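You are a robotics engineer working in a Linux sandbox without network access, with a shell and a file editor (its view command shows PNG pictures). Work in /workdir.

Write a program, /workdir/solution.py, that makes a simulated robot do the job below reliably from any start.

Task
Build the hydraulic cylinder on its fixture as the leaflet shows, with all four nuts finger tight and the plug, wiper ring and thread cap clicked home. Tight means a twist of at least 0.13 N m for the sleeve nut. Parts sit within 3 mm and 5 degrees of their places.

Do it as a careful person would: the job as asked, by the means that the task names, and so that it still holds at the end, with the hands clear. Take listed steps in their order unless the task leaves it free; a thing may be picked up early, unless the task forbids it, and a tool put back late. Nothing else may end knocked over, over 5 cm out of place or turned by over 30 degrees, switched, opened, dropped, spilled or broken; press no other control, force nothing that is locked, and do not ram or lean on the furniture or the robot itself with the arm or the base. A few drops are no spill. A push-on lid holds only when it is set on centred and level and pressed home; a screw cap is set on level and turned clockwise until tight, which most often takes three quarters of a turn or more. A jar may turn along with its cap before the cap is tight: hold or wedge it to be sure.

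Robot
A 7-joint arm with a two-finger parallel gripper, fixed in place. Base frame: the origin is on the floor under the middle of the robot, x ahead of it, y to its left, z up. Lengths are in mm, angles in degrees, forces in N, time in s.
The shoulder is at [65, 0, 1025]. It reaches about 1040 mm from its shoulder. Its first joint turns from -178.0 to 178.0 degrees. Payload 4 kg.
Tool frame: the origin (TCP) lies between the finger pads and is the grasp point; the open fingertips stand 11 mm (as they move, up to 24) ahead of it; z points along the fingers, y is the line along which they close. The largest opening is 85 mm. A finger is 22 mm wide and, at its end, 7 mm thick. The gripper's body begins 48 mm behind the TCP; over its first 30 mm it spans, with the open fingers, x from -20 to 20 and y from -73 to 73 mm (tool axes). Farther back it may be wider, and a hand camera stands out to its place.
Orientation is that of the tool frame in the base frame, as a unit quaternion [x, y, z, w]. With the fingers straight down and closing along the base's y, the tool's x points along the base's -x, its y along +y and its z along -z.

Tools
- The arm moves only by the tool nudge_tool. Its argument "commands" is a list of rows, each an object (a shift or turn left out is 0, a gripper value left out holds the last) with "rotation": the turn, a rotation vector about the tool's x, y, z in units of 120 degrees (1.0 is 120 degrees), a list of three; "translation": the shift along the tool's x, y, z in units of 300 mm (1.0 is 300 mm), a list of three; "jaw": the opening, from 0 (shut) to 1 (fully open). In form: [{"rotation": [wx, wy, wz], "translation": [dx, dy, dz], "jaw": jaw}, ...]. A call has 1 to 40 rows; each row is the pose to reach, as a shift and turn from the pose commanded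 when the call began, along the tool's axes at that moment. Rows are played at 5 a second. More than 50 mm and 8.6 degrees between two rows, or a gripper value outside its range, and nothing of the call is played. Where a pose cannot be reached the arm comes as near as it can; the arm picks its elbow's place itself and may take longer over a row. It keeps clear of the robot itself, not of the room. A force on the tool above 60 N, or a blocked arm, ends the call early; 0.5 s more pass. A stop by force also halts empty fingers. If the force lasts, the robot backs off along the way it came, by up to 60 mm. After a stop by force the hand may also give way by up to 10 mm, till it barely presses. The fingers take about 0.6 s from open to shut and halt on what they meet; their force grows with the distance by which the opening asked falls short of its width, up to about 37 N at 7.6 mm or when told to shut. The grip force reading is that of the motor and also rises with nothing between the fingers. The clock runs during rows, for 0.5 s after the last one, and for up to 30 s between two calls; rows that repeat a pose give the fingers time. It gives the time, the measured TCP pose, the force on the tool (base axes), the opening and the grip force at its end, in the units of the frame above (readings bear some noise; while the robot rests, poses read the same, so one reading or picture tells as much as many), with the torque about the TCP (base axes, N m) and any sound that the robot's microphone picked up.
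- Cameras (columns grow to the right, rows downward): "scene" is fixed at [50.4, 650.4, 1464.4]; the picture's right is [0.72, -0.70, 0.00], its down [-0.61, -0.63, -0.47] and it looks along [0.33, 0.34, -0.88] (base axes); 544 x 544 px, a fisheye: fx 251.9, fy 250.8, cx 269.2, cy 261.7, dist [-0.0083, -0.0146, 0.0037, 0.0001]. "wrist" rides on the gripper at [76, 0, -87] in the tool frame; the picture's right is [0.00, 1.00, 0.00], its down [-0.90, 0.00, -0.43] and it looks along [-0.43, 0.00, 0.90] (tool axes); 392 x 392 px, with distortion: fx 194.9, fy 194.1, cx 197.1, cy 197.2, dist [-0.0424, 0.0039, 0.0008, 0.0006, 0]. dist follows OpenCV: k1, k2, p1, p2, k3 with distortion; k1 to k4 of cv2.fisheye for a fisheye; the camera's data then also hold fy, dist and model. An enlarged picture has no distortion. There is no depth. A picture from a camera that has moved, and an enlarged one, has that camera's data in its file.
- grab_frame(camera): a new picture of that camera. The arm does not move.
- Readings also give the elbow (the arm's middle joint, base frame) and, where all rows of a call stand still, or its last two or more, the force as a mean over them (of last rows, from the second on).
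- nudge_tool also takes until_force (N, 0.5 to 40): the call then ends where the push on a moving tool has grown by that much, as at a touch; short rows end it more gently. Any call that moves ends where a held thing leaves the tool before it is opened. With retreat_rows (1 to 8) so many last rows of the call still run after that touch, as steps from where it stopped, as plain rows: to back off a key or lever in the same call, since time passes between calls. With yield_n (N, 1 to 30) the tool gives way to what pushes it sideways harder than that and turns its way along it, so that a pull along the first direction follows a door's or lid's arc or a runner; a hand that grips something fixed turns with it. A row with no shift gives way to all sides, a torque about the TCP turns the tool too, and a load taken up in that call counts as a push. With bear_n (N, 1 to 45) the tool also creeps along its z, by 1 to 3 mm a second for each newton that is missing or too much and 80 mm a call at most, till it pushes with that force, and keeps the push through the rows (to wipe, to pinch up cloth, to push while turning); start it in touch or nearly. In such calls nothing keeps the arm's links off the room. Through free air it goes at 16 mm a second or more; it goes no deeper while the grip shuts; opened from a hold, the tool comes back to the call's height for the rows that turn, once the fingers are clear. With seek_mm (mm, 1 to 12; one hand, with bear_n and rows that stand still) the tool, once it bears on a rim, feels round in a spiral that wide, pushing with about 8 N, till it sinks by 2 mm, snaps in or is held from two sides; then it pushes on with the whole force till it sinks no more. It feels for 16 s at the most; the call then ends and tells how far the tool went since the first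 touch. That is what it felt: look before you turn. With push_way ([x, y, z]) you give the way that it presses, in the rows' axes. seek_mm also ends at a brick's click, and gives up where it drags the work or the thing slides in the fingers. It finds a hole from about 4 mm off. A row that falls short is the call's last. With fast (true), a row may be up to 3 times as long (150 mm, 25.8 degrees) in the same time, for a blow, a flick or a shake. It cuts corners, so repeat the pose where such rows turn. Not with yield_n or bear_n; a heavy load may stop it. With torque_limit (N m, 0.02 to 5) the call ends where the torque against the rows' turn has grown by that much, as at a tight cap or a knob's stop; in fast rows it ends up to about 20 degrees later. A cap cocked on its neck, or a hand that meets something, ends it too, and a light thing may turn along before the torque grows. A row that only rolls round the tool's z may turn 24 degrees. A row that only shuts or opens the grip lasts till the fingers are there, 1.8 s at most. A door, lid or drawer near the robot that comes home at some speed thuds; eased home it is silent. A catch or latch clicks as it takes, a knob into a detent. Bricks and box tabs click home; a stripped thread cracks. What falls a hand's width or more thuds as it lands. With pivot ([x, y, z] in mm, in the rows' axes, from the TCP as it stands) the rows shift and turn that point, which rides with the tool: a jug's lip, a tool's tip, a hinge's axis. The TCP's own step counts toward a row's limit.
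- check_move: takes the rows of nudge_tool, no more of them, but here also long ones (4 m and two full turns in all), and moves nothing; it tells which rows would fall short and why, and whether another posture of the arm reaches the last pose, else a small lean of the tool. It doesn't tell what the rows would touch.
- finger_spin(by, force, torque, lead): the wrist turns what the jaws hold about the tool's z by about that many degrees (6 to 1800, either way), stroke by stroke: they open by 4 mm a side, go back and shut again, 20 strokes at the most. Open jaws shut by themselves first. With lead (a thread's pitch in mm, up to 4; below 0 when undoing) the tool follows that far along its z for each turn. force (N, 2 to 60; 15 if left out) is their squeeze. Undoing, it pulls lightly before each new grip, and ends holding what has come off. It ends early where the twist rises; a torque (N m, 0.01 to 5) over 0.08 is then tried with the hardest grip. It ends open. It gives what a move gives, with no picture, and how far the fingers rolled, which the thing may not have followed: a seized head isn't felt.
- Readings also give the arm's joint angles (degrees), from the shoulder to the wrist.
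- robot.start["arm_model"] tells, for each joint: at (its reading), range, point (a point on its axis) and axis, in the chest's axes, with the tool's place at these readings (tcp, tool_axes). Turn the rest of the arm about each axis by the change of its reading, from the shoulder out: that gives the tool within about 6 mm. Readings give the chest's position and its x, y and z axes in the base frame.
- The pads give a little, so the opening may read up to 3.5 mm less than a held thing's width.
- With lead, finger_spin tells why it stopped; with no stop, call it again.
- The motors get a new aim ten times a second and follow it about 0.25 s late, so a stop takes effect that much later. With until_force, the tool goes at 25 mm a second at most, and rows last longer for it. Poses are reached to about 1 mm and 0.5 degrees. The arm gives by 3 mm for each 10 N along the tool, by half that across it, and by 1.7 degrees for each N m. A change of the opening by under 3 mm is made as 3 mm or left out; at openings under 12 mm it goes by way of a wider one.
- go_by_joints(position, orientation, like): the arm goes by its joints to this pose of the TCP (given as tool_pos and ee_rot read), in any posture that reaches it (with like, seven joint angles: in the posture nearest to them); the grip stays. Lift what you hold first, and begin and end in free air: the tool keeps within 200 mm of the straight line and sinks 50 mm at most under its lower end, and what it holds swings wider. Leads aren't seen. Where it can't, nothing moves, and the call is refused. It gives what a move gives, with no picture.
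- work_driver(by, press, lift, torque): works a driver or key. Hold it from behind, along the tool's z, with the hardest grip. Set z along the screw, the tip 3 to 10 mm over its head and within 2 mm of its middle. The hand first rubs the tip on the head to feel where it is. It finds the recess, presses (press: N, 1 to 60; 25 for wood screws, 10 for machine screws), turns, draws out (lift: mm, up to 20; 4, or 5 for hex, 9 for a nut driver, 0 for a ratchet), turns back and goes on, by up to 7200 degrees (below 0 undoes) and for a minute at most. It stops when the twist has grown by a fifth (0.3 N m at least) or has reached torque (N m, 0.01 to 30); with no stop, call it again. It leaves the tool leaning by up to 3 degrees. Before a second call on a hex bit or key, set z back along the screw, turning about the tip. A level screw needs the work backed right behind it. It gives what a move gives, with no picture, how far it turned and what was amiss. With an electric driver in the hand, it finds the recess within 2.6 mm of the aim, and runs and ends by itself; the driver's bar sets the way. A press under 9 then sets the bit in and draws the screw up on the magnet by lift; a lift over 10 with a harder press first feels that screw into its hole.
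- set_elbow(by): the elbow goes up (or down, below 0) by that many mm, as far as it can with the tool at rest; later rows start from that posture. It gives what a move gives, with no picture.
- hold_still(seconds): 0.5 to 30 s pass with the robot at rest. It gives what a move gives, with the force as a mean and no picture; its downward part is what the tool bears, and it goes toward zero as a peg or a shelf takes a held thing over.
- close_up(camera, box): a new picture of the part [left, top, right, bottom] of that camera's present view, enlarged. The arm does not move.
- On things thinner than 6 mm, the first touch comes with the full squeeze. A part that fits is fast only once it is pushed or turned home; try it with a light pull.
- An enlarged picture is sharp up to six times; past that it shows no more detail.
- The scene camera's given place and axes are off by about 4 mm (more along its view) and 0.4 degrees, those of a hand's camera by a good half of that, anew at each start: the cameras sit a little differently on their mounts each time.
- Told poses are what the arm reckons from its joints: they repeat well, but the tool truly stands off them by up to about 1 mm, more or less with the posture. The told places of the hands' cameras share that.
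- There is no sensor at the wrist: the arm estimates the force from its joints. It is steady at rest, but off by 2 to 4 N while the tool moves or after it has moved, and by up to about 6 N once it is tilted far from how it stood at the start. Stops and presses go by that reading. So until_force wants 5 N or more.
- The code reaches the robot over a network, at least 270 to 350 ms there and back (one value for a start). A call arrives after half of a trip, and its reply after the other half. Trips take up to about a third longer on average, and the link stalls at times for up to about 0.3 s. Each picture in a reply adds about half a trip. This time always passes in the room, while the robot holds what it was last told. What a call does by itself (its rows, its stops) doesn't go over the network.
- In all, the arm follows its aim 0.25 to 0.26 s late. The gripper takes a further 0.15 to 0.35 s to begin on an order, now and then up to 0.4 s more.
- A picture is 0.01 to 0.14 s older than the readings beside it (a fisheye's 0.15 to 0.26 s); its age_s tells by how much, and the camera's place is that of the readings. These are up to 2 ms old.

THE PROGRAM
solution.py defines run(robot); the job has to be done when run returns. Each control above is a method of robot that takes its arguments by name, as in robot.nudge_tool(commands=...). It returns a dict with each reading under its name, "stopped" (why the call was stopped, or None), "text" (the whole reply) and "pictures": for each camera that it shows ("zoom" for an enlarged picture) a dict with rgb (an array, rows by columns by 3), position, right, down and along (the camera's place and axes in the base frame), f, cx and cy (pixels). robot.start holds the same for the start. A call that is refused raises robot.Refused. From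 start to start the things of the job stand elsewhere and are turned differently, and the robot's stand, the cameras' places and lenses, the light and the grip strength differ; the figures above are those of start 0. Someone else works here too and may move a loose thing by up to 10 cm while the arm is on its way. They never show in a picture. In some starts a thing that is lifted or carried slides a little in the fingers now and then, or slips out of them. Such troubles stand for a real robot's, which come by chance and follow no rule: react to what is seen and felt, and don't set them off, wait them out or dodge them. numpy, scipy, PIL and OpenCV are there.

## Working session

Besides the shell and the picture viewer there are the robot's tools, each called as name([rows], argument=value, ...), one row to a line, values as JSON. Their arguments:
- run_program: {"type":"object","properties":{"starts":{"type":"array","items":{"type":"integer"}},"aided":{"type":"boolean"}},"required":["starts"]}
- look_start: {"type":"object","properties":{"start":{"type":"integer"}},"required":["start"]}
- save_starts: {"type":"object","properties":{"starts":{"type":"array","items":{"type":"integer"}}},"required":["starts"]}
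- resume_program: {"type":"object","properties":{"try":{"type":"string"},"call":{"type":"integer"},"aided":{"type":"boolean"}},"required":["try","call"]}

Start 0 reads:
clock: 0.0
tool_pos: [59.9, 456.2, 1060.5]
ee_rot: [0.0, 1.0, 0.001, -0.001]
wrist_force: [0.0, 0.0, 0.0]
ft_torque: [0.0, 0.0, 0.0]
finger_gap: 85.1
grasp_force: 0.1
joint angles: [92.4, 20.1, 3.9, 79.0, -1.4, 80.9, 91.4]
elbow: [59.0, 145.1, 1420.1]
chest position: [0.0, -0.0, 1024.6]
chest axes: [[1.0, 0.0004, 0.0], [-0.0004, 1.0, 0.0], [0.0, 0.0, 1.0]]
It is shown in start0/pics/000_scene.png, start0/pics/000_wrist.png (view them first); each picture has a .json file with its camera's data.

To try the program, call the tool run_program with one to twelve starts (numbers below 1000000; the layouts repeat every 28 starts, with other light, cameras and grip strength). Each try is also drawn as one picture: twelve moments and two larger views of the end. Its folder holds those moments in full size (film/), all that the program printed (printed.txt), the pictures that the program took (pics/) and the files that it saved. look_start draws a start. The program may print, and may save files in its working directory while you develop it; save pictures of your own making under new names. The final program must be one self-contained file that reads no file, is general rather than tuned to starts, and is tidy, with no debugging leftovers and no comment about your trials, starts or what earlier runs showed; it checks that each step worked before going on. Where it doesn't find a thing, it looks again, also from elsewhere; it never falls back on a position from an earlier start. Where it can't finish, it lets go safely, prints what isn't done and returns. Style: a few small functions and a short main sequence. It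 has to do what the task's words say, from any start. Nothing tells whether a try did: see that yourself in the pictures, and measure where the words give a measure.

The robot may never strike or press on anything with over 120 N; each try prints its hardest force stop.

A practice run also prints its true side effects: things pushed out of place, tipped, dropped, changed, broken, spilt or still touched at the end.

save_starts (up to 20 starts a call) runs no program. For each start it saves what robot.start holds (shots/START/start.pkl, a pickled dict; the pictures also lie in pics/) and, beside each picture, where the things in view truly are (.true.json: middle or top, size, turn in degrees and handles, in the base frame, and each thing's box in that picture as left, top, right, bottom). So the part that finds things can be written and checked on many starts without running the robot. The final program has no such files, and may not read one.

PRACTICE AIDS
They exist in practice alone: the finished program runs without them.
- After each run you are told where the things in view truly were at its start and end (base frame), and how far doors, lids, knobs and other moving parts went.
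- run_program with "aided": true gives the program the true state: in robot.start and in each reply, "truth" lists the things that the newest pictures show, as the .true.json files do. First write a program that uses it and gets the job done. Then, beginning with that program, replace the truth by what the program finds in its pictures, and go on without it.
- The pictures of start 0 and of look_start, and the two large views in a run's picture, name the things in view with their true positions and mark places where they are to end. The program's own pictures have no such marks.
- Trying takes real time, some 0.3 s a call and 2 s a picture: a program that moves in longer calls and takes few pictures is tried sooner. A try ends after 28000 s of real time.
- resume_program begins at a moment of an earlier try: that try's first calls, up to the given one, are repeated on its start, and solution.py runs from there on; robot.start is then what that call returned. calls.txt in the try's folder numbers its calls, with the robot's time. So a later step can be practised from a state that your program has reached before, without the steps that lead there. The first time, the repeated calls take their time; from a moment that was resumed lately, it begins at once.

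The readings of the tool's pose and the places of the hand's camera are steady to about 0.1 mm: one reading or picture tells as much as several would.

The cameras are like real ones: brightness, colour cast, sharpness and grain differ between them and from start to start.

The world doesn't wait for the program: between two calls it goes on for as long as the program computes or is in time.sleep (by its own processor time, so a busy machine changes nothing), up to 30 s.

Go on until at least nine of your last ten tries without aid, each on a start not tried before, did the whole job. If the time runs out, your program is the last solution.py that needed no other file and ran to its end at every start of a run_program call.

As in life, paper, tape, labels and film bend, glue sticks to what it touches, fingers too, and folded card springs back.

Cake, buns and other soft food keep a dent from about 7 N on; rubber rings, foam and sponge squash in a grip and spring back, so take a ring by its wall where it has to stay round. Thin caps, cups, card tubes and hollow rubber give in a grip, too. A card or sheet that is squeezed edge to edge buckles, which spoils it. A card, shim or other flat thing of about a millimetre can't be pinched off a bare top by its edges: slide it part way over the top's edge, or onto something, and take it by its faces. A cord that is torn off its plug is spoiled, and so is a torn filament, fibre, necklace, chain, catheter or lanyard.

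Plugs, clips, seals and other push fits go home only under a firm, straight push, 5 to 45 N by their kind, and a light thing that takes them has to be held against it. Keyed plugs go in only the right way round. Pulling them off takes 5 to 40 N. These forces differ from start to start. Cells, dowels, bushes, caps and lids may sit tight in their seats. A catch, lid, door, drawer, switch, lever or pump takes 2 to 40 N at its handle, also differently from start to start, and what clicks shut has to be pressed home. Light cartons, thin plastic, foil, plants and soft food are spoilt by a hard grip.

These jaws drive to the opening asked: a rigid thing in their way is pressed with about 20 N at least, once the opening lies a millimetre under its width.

```bash
cd /workdir; ls -laR . | head -50; cat start0/pics/*.json; nproc; free -g; python3 -V
```

```text
.:
total 16
drwxr-xr-x  4 agent agent 4096 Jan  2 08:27 .
drwxr-xr-x 22 root  root  4096 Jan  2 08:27 ..
drwxr-xr-x  2 agent agent 4096 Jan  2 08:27 pics
drwxr-xr-x  3 agent agent 4096 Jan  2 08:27 start0

./pics:
total 8
drwxr-xr-x 2 agent agent 4096 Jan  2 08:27 .
drwxr-xr-x 4 agent agent 4096 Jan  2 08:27 ..

./start0:
total 12
drwxr-xr-x 3 agent agent 4096 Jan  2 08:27 .
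drwxr-xr-x 4 agent agent 4096 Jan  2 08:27 ..
drwxr-xr-x 2 agent agent 4096 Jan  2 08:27 pics

./start0/pics:
total 588
drwxr-xr-x 2 agent agent   4096 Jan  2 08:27 .
drwxr-xr-x 3 agent agent   4096 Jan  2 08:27 ..
-rw-r--r-- 1 agent agent    270 Jan  1  1970 000_scene.json
-rw-r--r-- 1 agent agent 365824 Jan  1  1970 000_scene.png
-rw-r--r-- 1 agent agent    269 Jan  1  1970 000_wrist.json
-rw-r--r-- 1 agent agent 213131 Jan  1  1970 000_wrist.png
{"position": [50.4, 650.4, 1464.4], "right": [0.7179, -0.6962, 0.0], "down": [-0.6127, -0.6318, -0.4749], "along": [0.3306, 0.3409, -0.88], "f": 251.9, "cx": 269.2, "cy": 261.7, "fy": 250.8, "dist": [-0.0083, -0.0146, 0.0037, 0.0001], "model": "fisheye", "age_s": 0.158}{"position": [-16.4, 456.5, 1146.7], "right": [0.0041, 1.0, 0.0022], "down": [0.903, -0.0046, 0.4297], "along": [0.4297, 0.0001, -0.903], "f": 194.9, "cx": 197.1, "cy": 197.2, "fy": 194.1, "dist": [-0.0424, 0.0039, 0.0008, 0.0006, 0], "model": "radial", "age_s": 0.066}2
               total        used        free      shared  buff/cache   available
Mem:               3           0           3           0           0           3
Swap:              0           0           0
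Python 3.13.15
```

View /workdir/start0/pics/000_scene.png

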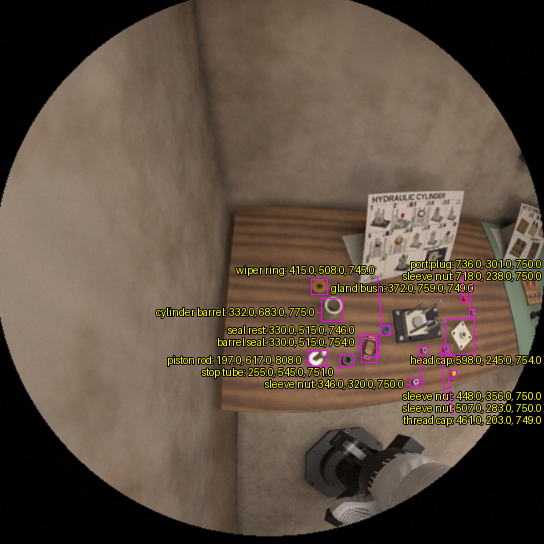

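View /workdir/start0/pics/000_wrist.png

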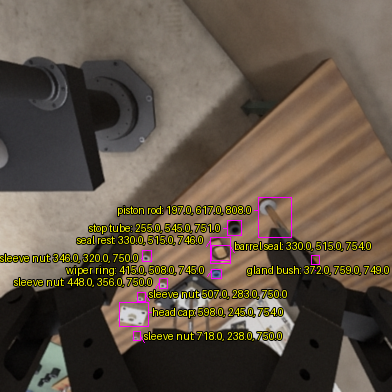

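save_starts(starts=[0,1,2,3,4,5,6,7,8,9,10,11,12,13,14,15,16,17,18,19])

```text
shots/0: start.pkl, pics/000_scene.true.json, pics/000_wrist.true.json
shots/1: start.pkl, pics/000_scene.true.json, pics/000_wrist.true.json
shots/2: start.pkl, pics/000_scene.true.json, pics/000_wrist.true.json
shots/3: start.pkl, pics/000_scene.true.json, pics/000_wrist.true.json
shots/4: start.pkl, pics/000_scene.true.json, pics/000_wrist.true.json
shots/5: start.pkl, pics/000_scene.true.json, pics/000_wrist.true.json
shots/6: start.pkl, pics/000_scene.true.json, pics/000_wrist.true.json
shots/7: start.pkl, pics/000_scene.true.json, pics/000_wrist.true.json
shots/8: start.pkl, pics/000_scene.true.json, pics/000_wrist.true.json
shots/9: start.pkl, pics/000_scene.true.json, pics/000_wrist.true.json
shots/10: start.pkl, pics/000_scene.true.json, pics/000_wrist.true.json
shots/11: start.pkl, pics/000_scene.true.json, pics/000_wrist.true.json
shots/12: start.pkl, pics/000_scene.true.json, pics/000_wrist.true.json
shots/13: start.pkl, pics/000_scene.true.json, pics/000_wrist.true.json
shots/14: start.pkl, pics/000_scene.true.json, pics/000_wrist.true.json
shots/15: start.pkl, pics/000_scene.true.json, pics/000_wrist.true.json
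shots/16: start.pkl, pics/000_scene.true.json, pics/000_wrist.true.json
shots/17: start.pkl, pics/000_scene.true.json, pics/000_wrist.true.json
shots/18: start.pkl, pics/000_scene.true.json, pics/000_wrist.true.json
shots/19: start.pkl, pics/000_scene.true.json, pics/000_wrist.true.json
```

look_start(start=1)

```text
clock: 0.0
tool_pos: [459.1, -26.5, 1124.8]
ee_rot: [0.0, 1.0, 0.0, 0.001]
wrist_force: [0.0, 0.0, 0.0]
ft_torque: [0.0, 0.0, 0.0]
finger_gap: 85.1
grasp_force: 0.0
joint angles: [49.8, 31.6, 94.7, 80.5, -32.1, 100.5, -140.8]
elbow: [215.1, 165.0, 1380.1]
chest position: [0.1, -0.0, 1024.9]
chest axes: [[1.0, 0.0004, 0.0], [-0.0004, 1.0, 0.0], [0.0, 0.0, 1.0]]
pictures: runs/002_start1/pics/000_scene.png, runs/002_start1/pics/000_wrist.png
```

```bash
cd /workdir; cat shots/0/pics/000_scene.true.json; echo; python3 -c "
import pickle
d=pickle.load(open('shots/0/start.pkl','rb'))
for k,v in d.items():
    if k=='pictures':
        for c,p in v.items(): print(c,{a:(b if a!='rgb' else b.shape) for a,b in p.items()})
    else: print(k,':',v)
"; ls runs runs/*; python3 -c "import cv2, scipy, numpy; print(cv2.__version__, scipy.__version__, numpy.__version__)"; pip list 2>/dev/null; which gcc g++ cc
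```

```text
{"time_s": 0.0, "things": [{"name": "barrel seal", "centre": [330.0, 515.0, 754.0], "size": [49.0, 49.0, 5.0], "yaw": -65.0, "tilt": 0, "foot_top_z": [752.0, 757.0], "box": [361, 338, 379, 357]}, {"name": "cylinder barrel", "centre": [332.0, 683.0, 775.0], "size": [49.0, 49.0, 70.0], "yaw": 36.0, "tilt": 0, "foot_top_z": [740.0, 810.0], "box": [321, 298, 343, 321]}, {"name": "piston rod", "centre": [197.0, 617.0, 808.0], "size": [39.0, 39.0, 136.0], "yaw": 124.0, "tilt": 0, "foot_top_z": [740.0, 876.0], "box": [308, 350, 327, 366]}, {"name": "stop tube", "centre": [255.0, 545.0, 751.0], "size": [30.0, 30.0, 22.0], "yaw": 169.0, "tilt": 0, "foot_top_z": [740.0, 762.0], "box": [340, 354, 353, 366]}, {"name": "gland bush", "centre": [372.0, 759.0, 749.0], "size": [49.0, 49.0, 17.0], "yaw": 56.0, "tilt": 0, "foot_top_z": [740.0, 757.0], "box": [311, 279, 327, 294]}, {"name": "head cap", "centre": [598.0, 245.0, 754.0], "size": [80.0, 80.0, 28.0], "yaw": -108.0, "tilt": 0, "foot_top_z": [740.0, 768.0], "box": [445, 319, 474, 354]}, {"name": "sleeve nut", "centre": [448.0, 356.0, 750.0], "size": [17.0, 20.0, 20.0], "yaw": 174.0, "tilt": 0, "foot_top_z": [740.0, 760.0], "box": [419, 346, 427, 354]}, {"name": "sleeve nut", "centre": [507.0, 283.0, 750.0], "size": [17.0, 20.0, 20.0], "yaw": 103.0, "tilt": 0, "foot_top_z": [740.0, 760.0], "box": [441, 346, 449, 353]}, {"name": "sleeve nut", "centre": [718.0, 238.0, 750.0], "size": [17.0, 20.0, 20.0], "yaw": -11.0, "tilt": 0, "foot_top_z": [740.0, 760.0], "box": [469, 309, 475, 316]}, {"name": "sleeve nut", "centre": [346.0, 320.0, 750.0], "size": [17.0, 20.0, 20.0], "yaw": 151.0, "tilt": 0, "foot_top_z": [740.0, 760.0], "box": [410, 378, 419, 386]}, {"name": "wiper ring", "centre": [415.0, 508.0, 745.0], "size": [26.0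, 26.0, 10.0], "yaw": -113.0, "tilt": 0, "foot_top_z": [740.0, 750.0], "box": [381, 325, 390, 335]}, {"name": "port plug", "centre": [736.0, 301.0, 750.0], "size": [19.0, 19.0, 21.0], "yaw": 11.0, "tilt": 0, "foot_top_z": [740.0, 761.0], "box": [461, 295, 467, 302]}, {"name": "thread cap", "centre": [461.0, 203.0, 749.0], "size": [18.0, 18.0, 19.0], "yaw": 43.0, "tilt": 0, "foot_top_z": [740.0, 759.0], "box": [448, 370, 456, 378]}, {"name": "seal rest", "centre": [330.0, 515.0, 746.0], "size": [24.0, 76.0, 12.0], "yaw": -65.0, "tilt": 0, "foot_top_z": [740.0, 752.0], "box": [361, 335, 376, 362]}]}
stopped : None
text : clock: 0.0
tool_pos: [59.9, 456.2, 1060.5]
ee_rot: [0.0, 1.0, 0.001, -0.001]
wrist_force: [0.0, 0.0, 0.0]
ft_torque: [0.0, 0.0, 0.0]
finger_gap: 85.1
grasp_force: 0.1
joint angles: [92.4, 20.1, 3.9, 79.0, -1.4, 80.9, 91.4]
elbow: [59.0, 145.1, 1420.1]
chest position: [0.0, -0.0, 1024.6]
chest axes: [[1.0, 0.0004, 0.0], [-0.0004, 1.0, 0.0], [0.0, 0.0, 1.0]]
clock : 0.0
tool_pos : [59.9, 456.2, 1060.5]
ee_rot : [0.0, 1.0, 0.001, -0.001]
wrist_force : [0.0, 0.0, 0.0]
ft_torque : [0.0, 0.0, 0.0]
finger_gap : 85.1
grasp_force : 0.1
joint angles : [92.4, 20.1, 3.9, 79.0, -1.4, 80.9, 91.4]
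elbow : [59.0, 145.1, 1420.1]
chest position : [0.0, -0.0, 1024.6]
chest axes : [[1.0, 0.0004, 0.0], [-0.0004, 1.0, 0.0], [0.0, 0.0, 1.0]]
scene {'position': array([  50.4,  650.4, 1464.4]), 'right': array([ 0.7179, -0.6962,  0.    ]), 'down': array([-0.6127, -0.6318, -0.4749]), 'along': array([ 0.3306,  0.3409, -0.88  ]), 'f': 251.9, 'cx': 269.2, 'cy': 261.7, 'fy': 250.8, 'dist': array([-0.0083, -0.0146,  0.0037,  0.0001]), 'model': 'fisheye', 'age_s': 0.158, 'rgb': (544, 544, 3)}
wrist {'position': array([ -16.4,  456.5, 1146.7]), 'right': array([0.0041, 1.    , 0.0022]), 'down': array([ 0.903 , -0.0046,  0.4297]), 'along': array([ 4.297e-01,  1.000e-04, -9.030e-01]), 'f': 194.9, 'cx': 197.1, 'cy': 197.2, 'fy': 194.1, 'dist': array([-0.0424,  0.0039,  0.0008,  0.0006,  0.    ]), 'model': 'radial', 'age_s': 0.066, 'rgb': (392, 392, 3)}
arm_model : {'at': [92.4, 20.11, 3.87, 78.99, -1.42, 80.87, 91.4], 'range': [[-175.0, 175.0], [-126.0, 126.0], [-175.0, 175.0], [2.0, 145.0], [-175.0, 175.0], [-117.0, 117.0], [-175.0, 175.0]], 'point': [[60.0, 0.0, -128.4], [65.4, 0.2, 0.0], [68.7, 72.8, 197.6], [59.3, 145.2, 395.0], [58.1, 351.1, 362.0], [60.6, 455.6, 345.3], [60.2, 455.9, 177.9]], 'axis': [[0.0, 0.0, 1.0], [-0.9991, -0.0419, 0.0], [0.0144, -0.3435, -0.939], [-0.9995, 0.0215, -0.0232], [-0.0249, -0.9872, 0.1574], [-0.9997, 0.0254, 0.0012], [0.0012, -0.0014, 1.0]], 'slides': [False, False, False, False, False, False, False], 'tcp': [60.1, 456.1, 35.8], 'tool_axes': [[-1.0, 0.0011, 0.0012], [0.0011, 1.0, 0.0014], [-0.0012, 0.0014, -1.0]]}
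runs:
002_start1

runs/002_start1:
pics
4.12.0 1.16.1 2.3.5which: no gcc in (/usr/local/sbin:/usr/local/bin:/usr/sbin:/usr/bin:/sbin:/bin)
which: no g++ in (/usr/local/sbin:/usr/local/bin:/usr/sbin:/usr/bin:/sbin:/bin)
which: no cc in (/usr/local/sbin:/usr/local/bin:/usr/sbin:/usr/bin:/sbin:/bin)
```

View /workdir/runs/002_start1/pics/000_scene.png

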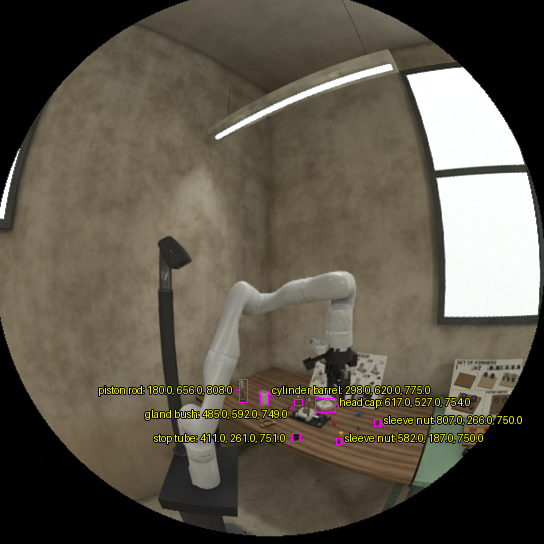

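View /workdir/runs/002_start1/pics/000_wrist.png

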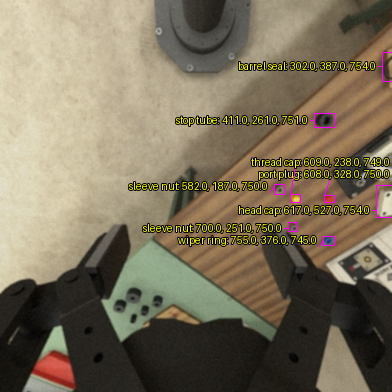

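save_starts(starts=[20,21,22,23,24,25,26,27,28,29,30,31])

```text
shots/20: start.pkl, pics/000_scene.true.json, pics/000_wrist.true.json
shots/21: start.pkl, pics/000_scene.true.json, pics/000_wrist.true.json
shots/22: start.pkl, pics/000_scene.true.json, pics/000_wrist.true.json
shots/23: start.pkl, pics/000_scene.true.json, pics/000_wrist.true.json
shots/24: start.pkl, pics/000_scene.true.json, pics/000_wrist.true.json
shots/25: start.pkl, pics/000_scene.true.json, pics/000_wrist.true.json
shots/26: start.pkl, pics/000_scene.true.json, pics/000_wrist.true.json
shots/27: start.pkl, pics/000_scene.true.json, pics/000_wrist.true.json
shots/28: start.pkl, pics/000_scene.true.json, pics/000_wrist.true.json
shots/29: start.pkl, pics/000_scene.true.json, pics/000_wrist.true.json
shots/30: start.pkl, pics/000_scene.true.json, pics/000_wrist.true.json
shots/31: start.pkl, pics/000_scene.true.json, pics/000_wrist.true.json
```

```bash
cd /workdir; mkdir -p dev v; cat > dev/sheet0.py <<'E'
import pickle, numpy as np, cv2, json
from PIL import Image
ims=[]
for s in range(32):
    d=pickle.load(open(f'shots/{s}/start.pkl','rb'))
    p=d['pictures']['scene']
    print(s,d['tool_pos'],d['joint angles'],'| scene',p['position'],p['along'],p['f'],p['model'],p['rgb'].shape,'wr',d['pictures']['wrist']['f'],d['pictures']['wrist']['rgb'].shape, d['chest position'])
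    im=cv2.resize(p['rgb'],(400,400),interpolation=cv2.INTER_AREA)
    cv2.putText(im,str(s),(5,25),0,0.9,(255,255,0),2)
    ims.append(im)
for k in range(2):
    Image.fromarray(np.vstack([np.hstack(ims[k*16+i*4:k*16+i*4+4]) for i in range(4)])).save(f'v/scenes{k}.png')
E
python3 dev/sheet0.py
```

```text
0 [59.9, 456.2, 1060.5] [92.4, 20.1, 3.9, 79.0, -1.4, 80.9, 91.4] | scene [  50.4  650.4 1464.4] [ 0.3306  0.3409 -0.88  ] 251.9 fisheye (544, 544, 3) wr 194.9 (392, 392, 3) [0.0, -0.0, 1024.6]
1 [459.1, -26.5, 1124.8] [49.8, 31.6, 94.7, 80.5, -32.1, 100.5, -140.8] | scene [ 220.1 -648.8 1465.6] [0.0828 0.9957 0.0424] 251.9 fisheye (544, 544, 3) wr 194.9 (392, 392, 3) [0.1, -0.0, 1024.9]
2 [237.9, 393.8, 1078.6] [63.4, 16.7, -2.9, 80.6, 0.9, 82.7, 113.6] | scene [  51.   499.7 1304.9] [ 0.7986 -0.2603 -0.5427] 251.9 fisheye (544, 544, 3) wr 194.9 (392, 392, 3) [0.0, 0.0, 1024.9]
3 [436.5, 146.2, 1108.4] [-15.7, 19.0, -52.6, 79.6, 14.9, 88.5, 144.2] | scene [ 219.4 -499.3 1304.6] [-0.4381  0.5451 -0.7148] 251.9 fisheye (544, 544, 3) wr 194.9 (392, 392, 3) [-0.0, 0.0, 1024.8]
4 [489.2, 243.8, 1062.7] [14.8, 27.7, -25.4, 69.7, 11.7, 85.0, 141.3] | scene [ 219.8  649.8 1464.3] [-0.1763 -0.1571 -0.9717] 251.9 fisheye (544, 544, 3) wr 194.9 (392, 392, 3) [0.0, 0.1, 1024.8]
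5 [325.6, 324.3, 1078.0] [51.3, 14.9, 1.1, 83.2, -0.3, 82.0, 129.8] | scene [ 399.6  646.8 1303.2] [-0.107  -0.8117 -0.5742] 251.9 fisheye (544, 544, 3) wr 194.9 (392, 392, 3) [0.2, -0.0, 1024.7]
6 [408.9, 205.2, 1117.7] [14.2, 13.8, -21.6, 78.5, 5.0, 88.8, 144.7] | scene [  50.8  649.6 1464.7] [ 0.6952 -0.3242 -0.6415] 251.9 fisheye (544, 544, 3) wr 194.9 (392, 392, 3) [-0.0, -0.1, 1024.8]
7 [129.6, 353.0, 1118.4] [77.9, 6.3, -0.8, 86.5, 0.1, 87.2, 101.3] | scene [ 219.3  649.2 1463. ] [-0.2603 -0.2968 -0.9188] 251.9 fisheye (544, 544, 3) wr 194.9 (392, 392, 3) [-0.0, -0.1, 1024.9]
8 [370.6, -69.2, 1150.7] [62.1, 25.6, 113.3, 88.5, -23.9, 101.0, -131.5] | scene [ 399.4 -648.9 1305.2] [-0.4394  0.8757 -0.2002] 251.9 fisheye (544, 544, 3) wr 194.9 (392, 392, 3) [-0.0, -0.1, 1024.8]
9 [346.5, 290.4, 1071.1] [45.5, 13.5, 0.4, 86.3, -0.1, 80.2, 134.9] | scene [  50.8  649.9 1464.6] [ 0.6448 -0.1206 -0.7547] 251.9 fisheye (544, 544, 3) wr 194.9 (392, 392, 3) [-0.2, -0.2, 1024.8]
10 [-69.3, 369.3, 1060.7] [76.4, 16.1, -43.0, 89.6, 11.0, 78.8, 59.5] | scene [ 400.2  649.6 1464.4] [ 0.144  -0.3508 -0.9253] 251.9 fisheye (544, 544, 3) wr 194.9 (392, 392, 3) [-0.1, -0.0, 1024.7]
11 [459.9, -3.2, 1055.0] [54.2, 35.8, 94.4, 91.8, -35.6, 91.0, -139.5] | scene [  51.   499.3 1305.3] [ 0.8297 -0.5388 -0.1462] 251.9 fisheye (544, 544, 3) wr 194.9 (392, 392, 3) [0.0, 0.0, 1024.9]
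12 [365.0, 90.9, 1148.0] [117.6, -20.2, 75.3, 88.8, 19.6, 96.2, 139.0] | scene [  50.7  649.5 1304.6] [ 0.525  -0.3997 -0.7514] 251.9 fisheye (544, 544, 3) wr 194.9 (392, 392, 3) [0.1, 0.1, 1024.9]
13 [213.0, 407.4, 1058.9] [67.3, 17.6, -2.7, 83.0, 0.8, 79.5, 110.0] | scene [ 221.  -649.6 1464.9] [ 0.7896  0.3595 -0.4972] 251.9 fisheye (544, 544, 3) wr 194.9 (392, 392, 3) [-0.1, -0.0, 1024.8]
14 [134.5, 350.4, 1120.6] [77.2, 6.2, -0.6, 86.2, 0.0, 87.8, 102.2] | scene [ 400.1 -499.1 1464.7] [ 0.1308  0.775  -0.6182] 251.9 fisheye (544, 544, 3) wr 194.9 (392, 392, 3) [0.0, 0.2, 1024.6]
15 [66.7, 421.2, 1111.4] [92.1, 14.6, 4.4, 77.4, -1.2, 88.0, 92.2] | scene [ 400.3 -499.3 1464.5] [ 0.2067  0.5598 -0.8024] 251.9 fisheye (544, 544, 3) wr 194.9 (392, 392, 3) [-0.2, 0.1, 1024.7]
16 [129.6, 353.1, 1138.2] [78.4, 6.2, -0.3, 82.9, 0.0, 90.9, 101.4] | scene [ 400.7 -499.4 1304.7] [ 0.5685  0.5113 -0.6445] 251.9 fisheye (544, 544, 3) wr 194.9 (392, 392, 3) [-0.0, 0.1, 1024.8]
17 [65.6, 370.3, 1087.7] [88.0, 8.0, -1.3, 90.2, 0.4, 81.7, 90.6] | scene [ 220.   649.3 1464.5] [-0.0081 -0.5282 -0.8491] 251.9 fisheye (544, 544, 3) wr 194.9 (392, 392, 3) [0.1, -0.1, 1024.7]
18 [428.2, 162.7, 1108.5] [-1.8, 15.1, -34.4, 80.2, 8.5, 87.3, 147.9] | scene [ 219.9  649.9 1464.3] [-0.1087 -0.0593 -0.9923] 251.9 fisheye (544, 544, 3) wr 194.9 (392, 392, 3) [-0.0, -0.1, 1024.7]
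19 [-6.4, 376.1, 1133.7] [98.6, 9.2, -1.5, 80.2, 0.2, 90.5, 80.0] | scene [ 219.9  500.5 1464.4] [-0.0258  0.3943 -0.9186] 251.9 fisheye (544, 544, 3) wr 194.9 (392, 392, 3) [0.1, -0.1, 1025.1]
20 [457.4, 52.5, 1093.2] [-37.0, 23.7, -67.1, 82.7, 21.9, 87.7, 150.9] | scene [  50.9  500.3 1464.7] [ 0.7051  0.2337 -0.6695] 251.9 fisheye (544, 544, 3) wr 194.9 (392, 392, 3) [0.0, -0.0, 1024.7]
21 [335.4, 307.6, 1128.4] [48.1, 13.6, 0.1, 75.7, 0.0, 90.8, 131.9] | scene [  50.6 -499.9 1464.4] [ 0.4794  0.1141 -0.8702] 251.9 fisheye (544, 544, 3) wr 194.9 (392, 392, 3) [0.3, 0.0, 1024.9]
22 [127.2, 443.4, 1049.8] [81.4, 19.5, 0.3, 81.9, -0.1, 78.6, 98.9] | scene [ 400.3 -499.  1464.9] [ 0.3006  0.8117 -0.5008] 251.9 fisheye (544, 544, 3) wr 194.9 (392, 392, 3) [-0.2, -0.1, 1024.9]
23 [179.5, 329.8, 1111.3] [69.9, 5.1, 0.0, 89.1, 0.0, 85.8, 110.5] | scene [  50.5  650.2 1464.4] [ 0.4188  0.1579 -0.8943] 251.9 fisheye (544, 544, 3) wr 194.9 (392, 392, 3) [-0.1, 0.1, 1024.8]
24 [451.9, 88.6, 1084.1] [-33.8, 27.0, -73.0, 83.9, 25.7, 87.8, 141.6] | scene [ 401.   649.6 1464.8] [ 0.7425 -0.3502 -0.571 ] 251.9 fisheye (544, 544, 3) wr 194.9 (392, 392, 3) [0.1, -0.4, 1025.0]
25 [361.4, 105.6, 1150.5] [-51.7, 13.9, -88.2, 85.1, 13.8, 94.3, 144.5] | scene [ 219.9  649.4 1464.4] [-0.1043 -0.48   -0.871 ] 251.9 fisheye (544, 544, 3) wr 194.9 (392, 392, 3) [0.0, -0.1, 1024.8]
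26 [69.4, 454.2, 1063.2] [87.9, 19.9, -1.1, 78.8, 0.5, 81.1, 91.0] | scene [  50.7  649.8 1304.5] [ 0.5501 -0.189  -0.8134] 251.9 fisheye (544, 544, 3) wr 194.9 (392, 392, 3) [0.0, 0.0, 1024.8]
27 [414.3, -148.1, 1108.4] [-1.0, 9.8, 26.9, 85.1, -4.4, 86.3, -152.1] | scene [ 401.1 -499.7 1304.9] [ 0.8576  0.2651 -0.4407] 251.9 fisheye (544, 544, 3) wr 194.9 (392, 392, 3) [-0.2, 0.0, 1025.0]
28 [511.7, 149.4, 1090.6] [-7.5, 28.8, -45.7, 68.6, 20.2, 90.4, 145.7] | scene [ 400.1  649.5 1464.4] [ 0.1146 -0.415  -0.9026] 251.9 fisheye (544, 544, 3) wr 194.9 (392, 392, 3) [-0.0, -0.1, 1024.9]
29 [456.0, -57.8, 1061.1] [46.3, 34.0, 92.6, 90.8, -33.9, 90.8, -133.7] | scene [  50.5  648.9 1305.1] [ 0.4015 -0.8559 -0.3258] 251.9 fisheye (544, 544, 3) wr 194.9 (392, 392, 3) [-0.1, 0.1, 1024.9]
30 [126.5, 354.1, 1139.3] [78.8, 6.3, -0.3, 82.7, 0.0, 91.0, 100.9] | scene [ 398.9 -499.4 1464.5] [-0.6756  0.3772 -0.6334] 251.9 fisheye (544, 544, 3) wr 194.9 (392, 392, 3) [-0.1, 0.1, 1024.8]
31 [455.8, 60.5, 1085.3] [-36.0, 24.1, -67.3, 84.0, 22.3, 86.5, 149.2] | scene [  51.   499.6 1465. ] [ 0.8441 -0.3118 -0.4362] 251.9 fisheye (544, 544, 3) wr 194.9 (392, 392, 3) [0.1, -0.1, 1024.8]
```

View /workdir/v/scenes0.png

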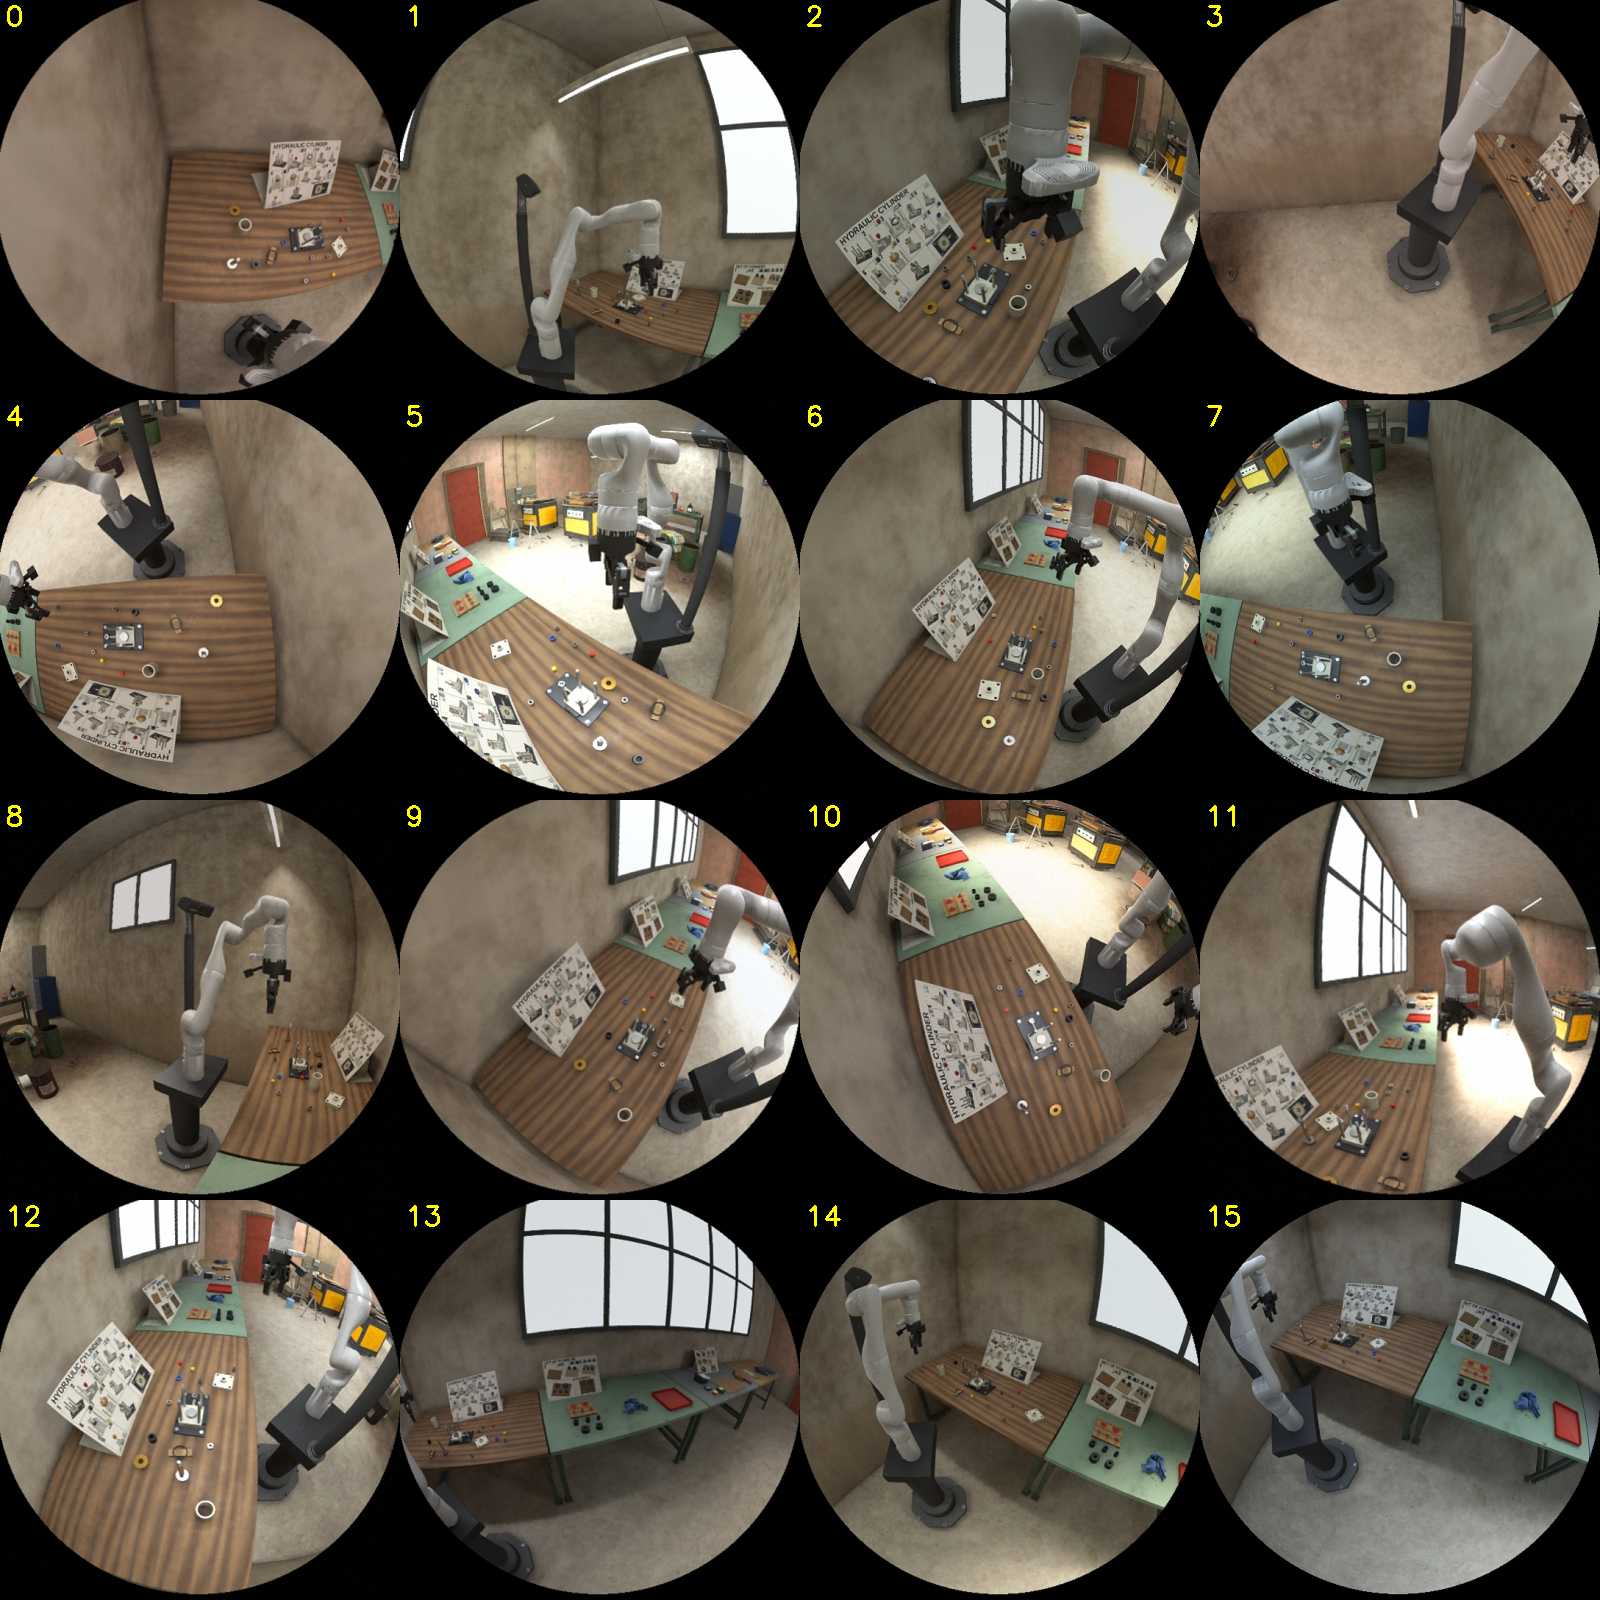

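```bash
cd /workdir; cat > dev/lay.py <<'E'
import json, pickle, numpy as np
for s in range(32):
    T={}
    for c in ('scene','wrist'):
        for t in json.load(open(f'shots/{s}/pics/000_{c}.true.json'))['things']:
            T[(t['name'],tuple(t['centre']))]=t
    P=np.array([k[1] for k in T])
    r=np.hypot(P[:,0]-65,P[:,1]); a=np.degrees(np.arctan2(P[:,1],P[:,0]-65))
    d=pickle.load(open(f'shots/{s}/start.pkl','rb'))
    tp=d['tool_pos']
    D=np.linalg.norm(P[:,None,:2]-P[None,:,:2],axis=2); D[D<1]=999
    print(s,len(T),'z',min(t['foot_top_z'][0] for t in T.values()),'r %.0f %.0f'%(r.min(),r.max()),'a %.0f %.0f'%(a.min(),a.max()),'tool a %.0f'%np.degrees(np.arctan2(tp[1],tp[0]-65)),'mind %.0f'%D.min(), 'mean',P.mean(0).round(), {k[0] for k in T}-{'barrel seal','cylinder barrel','piston rod','stop tube','gland bush','head cap','sleeve nut','wiper ring','port plug','thread cap','seal rest'})
    if s==0: ref={k[0]:t['size'] for k,t in T.items()}
    for k,t in T.items():
        if k[0] in ref and t['size']!=ref[k[0]]: print('    ',k[0],t['size'],t['tilt'])
E
python3 dev/lay.py
```

```text
0 14 z 740.0 r 426 819 a 20 78 tool a 91 mind 66 mean [432. 435. 756.] set()
1 12 z 740.0 r 433 788 a 20 80 tool a -4 mind 58 mean [530. 391. 757.] set()
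2 14 z 740.0 r 393 696 a 23 92 tool a 66 mind 60 mean [362. 458. 756.] set()
3 13 z 740.0 r 445 799 a 21 85 tool a 21 mind 66 mean [436. 471. 757.] set()
4 13 z 740.0 r 446 787 a 6 89 tool a 30 mind 53 mean [473. 414. 757.] set()
5 14 z 740.0 r 400 843 a 13 75 tool a 51 mind 54 mean [412. 396. 756.] set()
6 13 z 740.0 r 361 704 a 20 89 tool a 31 mind 41 mean [342. 389. 757.] set()
7 14 z 740.0 r 437 790 a 9 77 tool a 80 mind 77 mean [436. 406. 756.] set()
8 13 z 740.0 r 371 755 a -8 54 tool a -13 mind 58 mean [558. 196. 757.] set()
9 13 z 740.0 r 354 722 a 17 90 tool a 46 mind 55 mean [366. 388. 757.] set()
10 14 z 740.0 r 350 794 a 24 98 tool a 110 mind 58 mean [265. 458. 756.] set()
11 12 z 740.0 r 394 717 a 9 66 tool a -0 mind 59 mean [523. 327. 758.] set()
12 12 z 740.0 r 403 714 a 19 90 tool a 17 mind 78 mean [362. 437. 757.] set()
13 12 z 740.0 r 394 834 a 16 75 tool a 70 mind 49 mean [428. 416. 757.] set()
14 14 z 740.0 r 492 870 a 14 82 tool a 79 mind 102 mean [450. 456. 756.] set()
15 12 z 740.0 r 432 728 a 26 84 tool a 90 mind 70 mean [384. 478. 757.] set()
16 14 z 740.0 r 420 740 a 28 87 tool a 80 mind 45 mean [347. 461. 756.] set()
17 14 z 740.0 r 345 706 a 16 97 tool a 90 mind 57 mean [343. 403. 756.] set()
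18 14 z 740.0 r 361 808 a 8 82 tool a 24 mind 44 mean [471. 320. 756.] set()
19 13 z 740.0 r 360 696 a 15 82 tool a 101 mind 69 mean [386. 363. 757.] set()
20 12 z 740.0 r 457 712 a 6 81 tool a 8 mind 39 mean [466. 365. 757.] set()
21 12 z 740.0 r 304 825 a 0 63 tool a 49 mind 46 mean [473. 374. 757.] set()
22 12 z 740.0 r 500 824 a 14 67 tool a 82 mind 48 mean [504. 414. 757.] set()
23 14 z 740.0 r 451 798 a 30 87 tool a 71 mind 56 mean [346. 499. 756.] set()
24 13 z 740.0 r 335 773 a -2 52 tool a 13 mind 59 mean [510. 221. 757.] set()
25 13 z 740.0 r 302 774 a -3 70 tool a 20 mind 63 mean [479. 318. 757.] set()
26 14 z 740.0 r 327 782 a 23 94 tool a 89 mind 58 mean [303. 465. 756.] set()
27 13 z 740.0 r 432 770 a -13 50 tool a -23 mind 48 mean [624. 184. 757.] set()
28 13 z 740.0 r 426 819 a 20 78 tool a 18 mind 66 mean [440. 429. 757.] set()
29 13 z 740.0 r 433 788 a 20 80 tool a -8 mind 58 mean [521. 401. 757.] set()
30 13 z 740.0 r 393 696 a 23 92 tool a 80 mind 61 mean [372. 448. 757.] set()
31 13 z 740.0 r 445 799 a 21 85 tool a 9 mind 66 mean [436. 471. 757.] set()
```

```bash
cd /workdir; cat > dev/lib0.py <<'E'
import numpy as np, cv2, pickle, time
from scipy.spatial.transform import Rotation as Rot

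CAM=np.array([76,0,-87.]); ALONG=np.array([-0.43,0,0.903])
def down(yaw, lean=0):
    """fingers down, camera looks toward heading yaw; lean>0 tips fingers toward the heading"""
    return Rot.from_euler('z',yaw,degrees=True)*Rot.from_euler('y',180-lean,degrees=True)
class Arm:
    def __init__(s,robot):
        s.r=robot; s.last=robot.start
        s.p=np.array(s.last['tool_pos'],float); s.R=Rot.from_quat(s.last['ee_rot'])
    def note(s,o,tag=''):
        s.last=o
        print(tag,'t',o['clock'],'pos',o['tool_pos'],'cmd',s.p.round(1),'F',o['wrist_force'],'T',o['ft_torque'],'gap',o['finger_gap'],'gf',o['grasp_force'],'stop',o['stopped'], 'j',o.get('joint angles'))
        return o
    def rows(s,poses,jaw=None):
        rows=[]
        for p,R in poses:
            row={'translation':list(s.R.inv().apply(p-s.p)/300),'rotation':list((s.R.inv()*R).as_rotvec(degrees=True)/120)}
            if jaw is not None: row['jaw']=jaw/85
            rows.append(row)
        return rows
    def move(s,p,R=None,step=40,turn=8,jaw=None,hold=0,**k):
        p=np.array(p,float); R=s.R if R is None else R
        rv=(s.R.inv()*R).as_rotvec()
        n=int(max(1,np.ceil(np.linalg.norm(p-s.p)/step),np.ceil(np.degrees(np.linalg.norm(rv))/turn)))
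        poses=[(s.p+(p-s.p)*i/n,s.R*Rot.from_rotvec(rv*i/n)) for i in range(1,n+1)]+[(p,R)]*hold
        while poses:
            o=s.r.nudge_tool(commands=s.rows(poses[:40],jaw),**k)
            s.p,s.R=poses[:40][-1]; poses=poses[40:]
            s.note(o,'move')
            if o['stopped']:
                s.sync(); break
        return o
    def sync(s):
        s.p=np.array(s.last['tool_pos'],float); s.R=Rot.from_quat(s.last['ee_rot'])
    def joints(s,p,R,like=None):
        k={} if like is None else {'like':like}
        o=s.r.go_by_joints(position=list(map(float,p)),orientation=list(R.as_quat()),**k)
        s.p=np.array(p,float); s.R=R
        return s.note(o,'joints')
    def aim(s,target,R,dist):
        return np.array(target)-R.apply(CAM+ALONG*dist)
E
cat > dev/e1.py <<'E'
def run(robot):
    a=Arm(robot)
    o=robot.close_up(camera='scene',box=[350,185,470,305]); print(o['text'], {k:v for k,v in o['pictures']['zoom'].items() if k!='rgb'}, o['pictures']['zoom']['rgb'].shape)
    o=robot.close_up(camera='scene',box=[380,290,460,370])
    R=down(46,40)
    o=a.move([480,450,1000],R)
    print(o['text']); print(o.keys(), o['pictures'].keys())
    o=robot.grab_frame(camera='wrist'); print(o['text'])
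    for y in (40,110,180):
        for x in (60,150,240):
            o=robot.close_up(camera='wrist',box=[x,y,x+100,y+100])
    print(o['text'], {k:v for k,v in o['pictures']['zoom'].items() if k!='rgb'}, o['pictures']['zoom']['rgb'].shape)
    print(o.keys())
E
cat dev/lib0.py dev/e1.py > solution.py
```

```text
(no output)
```

run_program(starts=[0], aided=true)

```text
start 0: the program ran to its end; ended at 9 s after 13 calls; force stops 0; side effects: none; picture: runs/004_start0/film.png
truly, at the start (base frame, mm): barrel seal middle [330.0, 515.0, 754.0], turned -65.0 degrees; cylinder barrel middle [332.0, 683.0, 775.0], turned 36.0 degrees; piston rod middle [197.0, 617.0, 808.0], turned 124.0 degrees; stop tube middle [255.0, 545.0, 751.0], turned 169.0 degrees; gland bush middle [372.0, 759.0, 749.0], turned 56.0 degrees; head cap middle [598.0, 245.0, 754.0], turned -108.0 degrees; sleeve nut middle [448.0, 356.0, 750.0], turned 174.0 degrees; sleeve nut middle [507.0, 283.0, 750.0], turned 103.0 degrees; sleeve nut middle [718.0, 238.0, 750.0], turned -11.0 degrees; sleeve nut middle [346.0, 320.0, 750.0], turned 151.0 degrees; wiper ring middle [415.0, 508.0, 745.0], turned -113.0 degrees; port plug middle [736.0, 301.0, 750.0], turned 11.0 degrees; thread cap middle [461.0, 203.0, 749.0], turned 43.0 degrees; seal rest middle [330.0, 515.0, 746.0], turned -65.0 degrees
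truly, at the end (base frame, mm): barrel seal middle [330.0, 515.0, 754.0], turned -65.0 degrees; cylinder barrel middle [332.0, 683.0, 775.0], turned 36.0 degrees; piston rod middle [197.0, 617.0, 808.0], turned 124.0 degrees; stop tube middle [255.0, 545.0, 751.0], turned 169.0 degrees; gland bush middle [372.0, 759.0, 749.0], turned 56.0 degrees; head cap middle [598.0, 245.0, 754.0], turned -108.0 degrees; sleeve nut middle [448.0, 356.0, 750.0], turned 174.0 degrees; sleeve nut middle [507.0, 283.0, 750.0], turned 103.0 degrees; sleeve nut middle [346.0, 320.0, 750.0], turned 151.0 degrees; wiper ring middle [415.0, 508.0, 745.0], turned -113.0 degrees; port plug middle [736.0, 301.0, 750.0], turned 11.0 degrees; thread cap middle [461.0, 203.0, 749.0], turned 43.0 degrees; seal rest middle [330.0, 515.0, 746.0], turned -65.0 degrees; cylinder leaflet middle [706.0, 630.0, 873.0], turned -34.0 degrees
2.84 times; it has an f, cx and cy of its own {'position': array([  50.4,  650.4, 1464.4]), 'right': array([ 0.7179, -0.6962,  0.    ]), 'down': array([-0.6127, -0.6318, -0.4749]), 'along': array([ 0.3306,  0.3409, -0.88  ]), 'f': 714.2, 'cx': -238.2, 'cy': 340.1, 'age_s': 0.161} (544, 544, 3)
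move t 3.9 pos [480.6, 448.4, 1000.3] cmd [ 480.  450. 1000.] F [0.3, 0.4, -2.0] T [-0.04, 0.06, 0.13] gap 85.1 gf 0.3 stop None j [44.2, 22.0, -4.1, 102.5, 9.8, 15.7, 170.1]
clock: 3.9
tool_pos: [480.6, 448.4, 1000.3]
ee_rot: [-0.367, 0.865, 0.132, 0.316]
wrist_force: [0.3, 0.4, -2.0]
ft_torque: [-0.04, 0.06, 0.13]
finger_gap: 85.1
grasp_force: 0.3
joint angles: [44.2, 22.0, -4.1, 102.5, 9.8, 15.7, 170.1]
elbow: [177.1, 106.0, 1415.0]
joints allow a turn about the tool's z of: [360.0, -50.0]
chest position: [0.1, -0.0, 1024.6]
chest axes: [[1.0, -0.0001, 0.0], [0.0001, 1.0, 0.0], [0.0, 0.0, 1.0]]
dict_keys(['stopped', 'text', 'clock', 'tool_pos', 'ee_rot', 'wrist_force', 'ft_torque', 'finger_gap', 'grasp_force', 'joint angles', 'elbow', "joints allow a turn about the tool's z of", 'chest position', 'chest axes', 'truth', 'pictures']) dict_keys([])
taken
3.77 times; it has an f, cx and cy of its own {'position': array([ 400.2,  367.7, 1018.1]), 'right': array([-0.7166,  0.6975, -0.003 ]), 'down': array([0.2867, 0.2985, 0.9103]), 'along': array([ 0.6359,  0.6515, -0.4138]), 'f': 734.7, 'cx': -162.3, 'cy': 68.4, 'age_s': 0.072} (392, 392, 3)
dict_keys(['stopped', 'text', '3.77 times; it has an f, cx and cy of its own', 'truth', 'pictures'])
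```

```bash
cd /workdir; ls runs/004_start0 runs/004_start0/*/; cat runs/004_start0/calls.txt
```

```text
runs/004_start0:
calls.txt
film
film.png
pics
printed.txt
solution.py

runs/004_start0/film/:
00_0s.png
01_0s.png
02_0s.png
03_5s.png
04_5s.png
05_5s.png
06_5s.png
07_5s.png
08_5s.png
09_9s.png
10_9s.png
11_9s.png

runs/004_start0/pics/:
000_scene.json
000_scene.png
000_wrist.json
000_wrist.png
001_zoom.json
001_zoom.png
002_zoom.json
002_zoom.png
004_wrist.json
004_wrist.png
005_zoom.json
005_zoom.png
006_zoom.json
006_zoom.png
008_zoom.json
008_zoom.png
009_zoom.json
009_zoom.png
010_zoom.json
010_zoom.png
011_zoom.json
011_zoom.png
012_zoom.json
012_zoom.png
013_zoom.json
013_zoom.png
014_zoom.json
014_zoom.png
1 0.2 s close_up
2 0.7 s close_up
3 3.9 s nudge_tool
4 4.2 s grab_frame
5 4.7 s close_up
6 5.1 s close_up
7 5.6 s close_up
8 6.1 s close_up
9 6.5 s close_up
10 7.0 s close_up
11 7.4 s close_up
12 7.8 s close_up
13 8.3 s close_up
```

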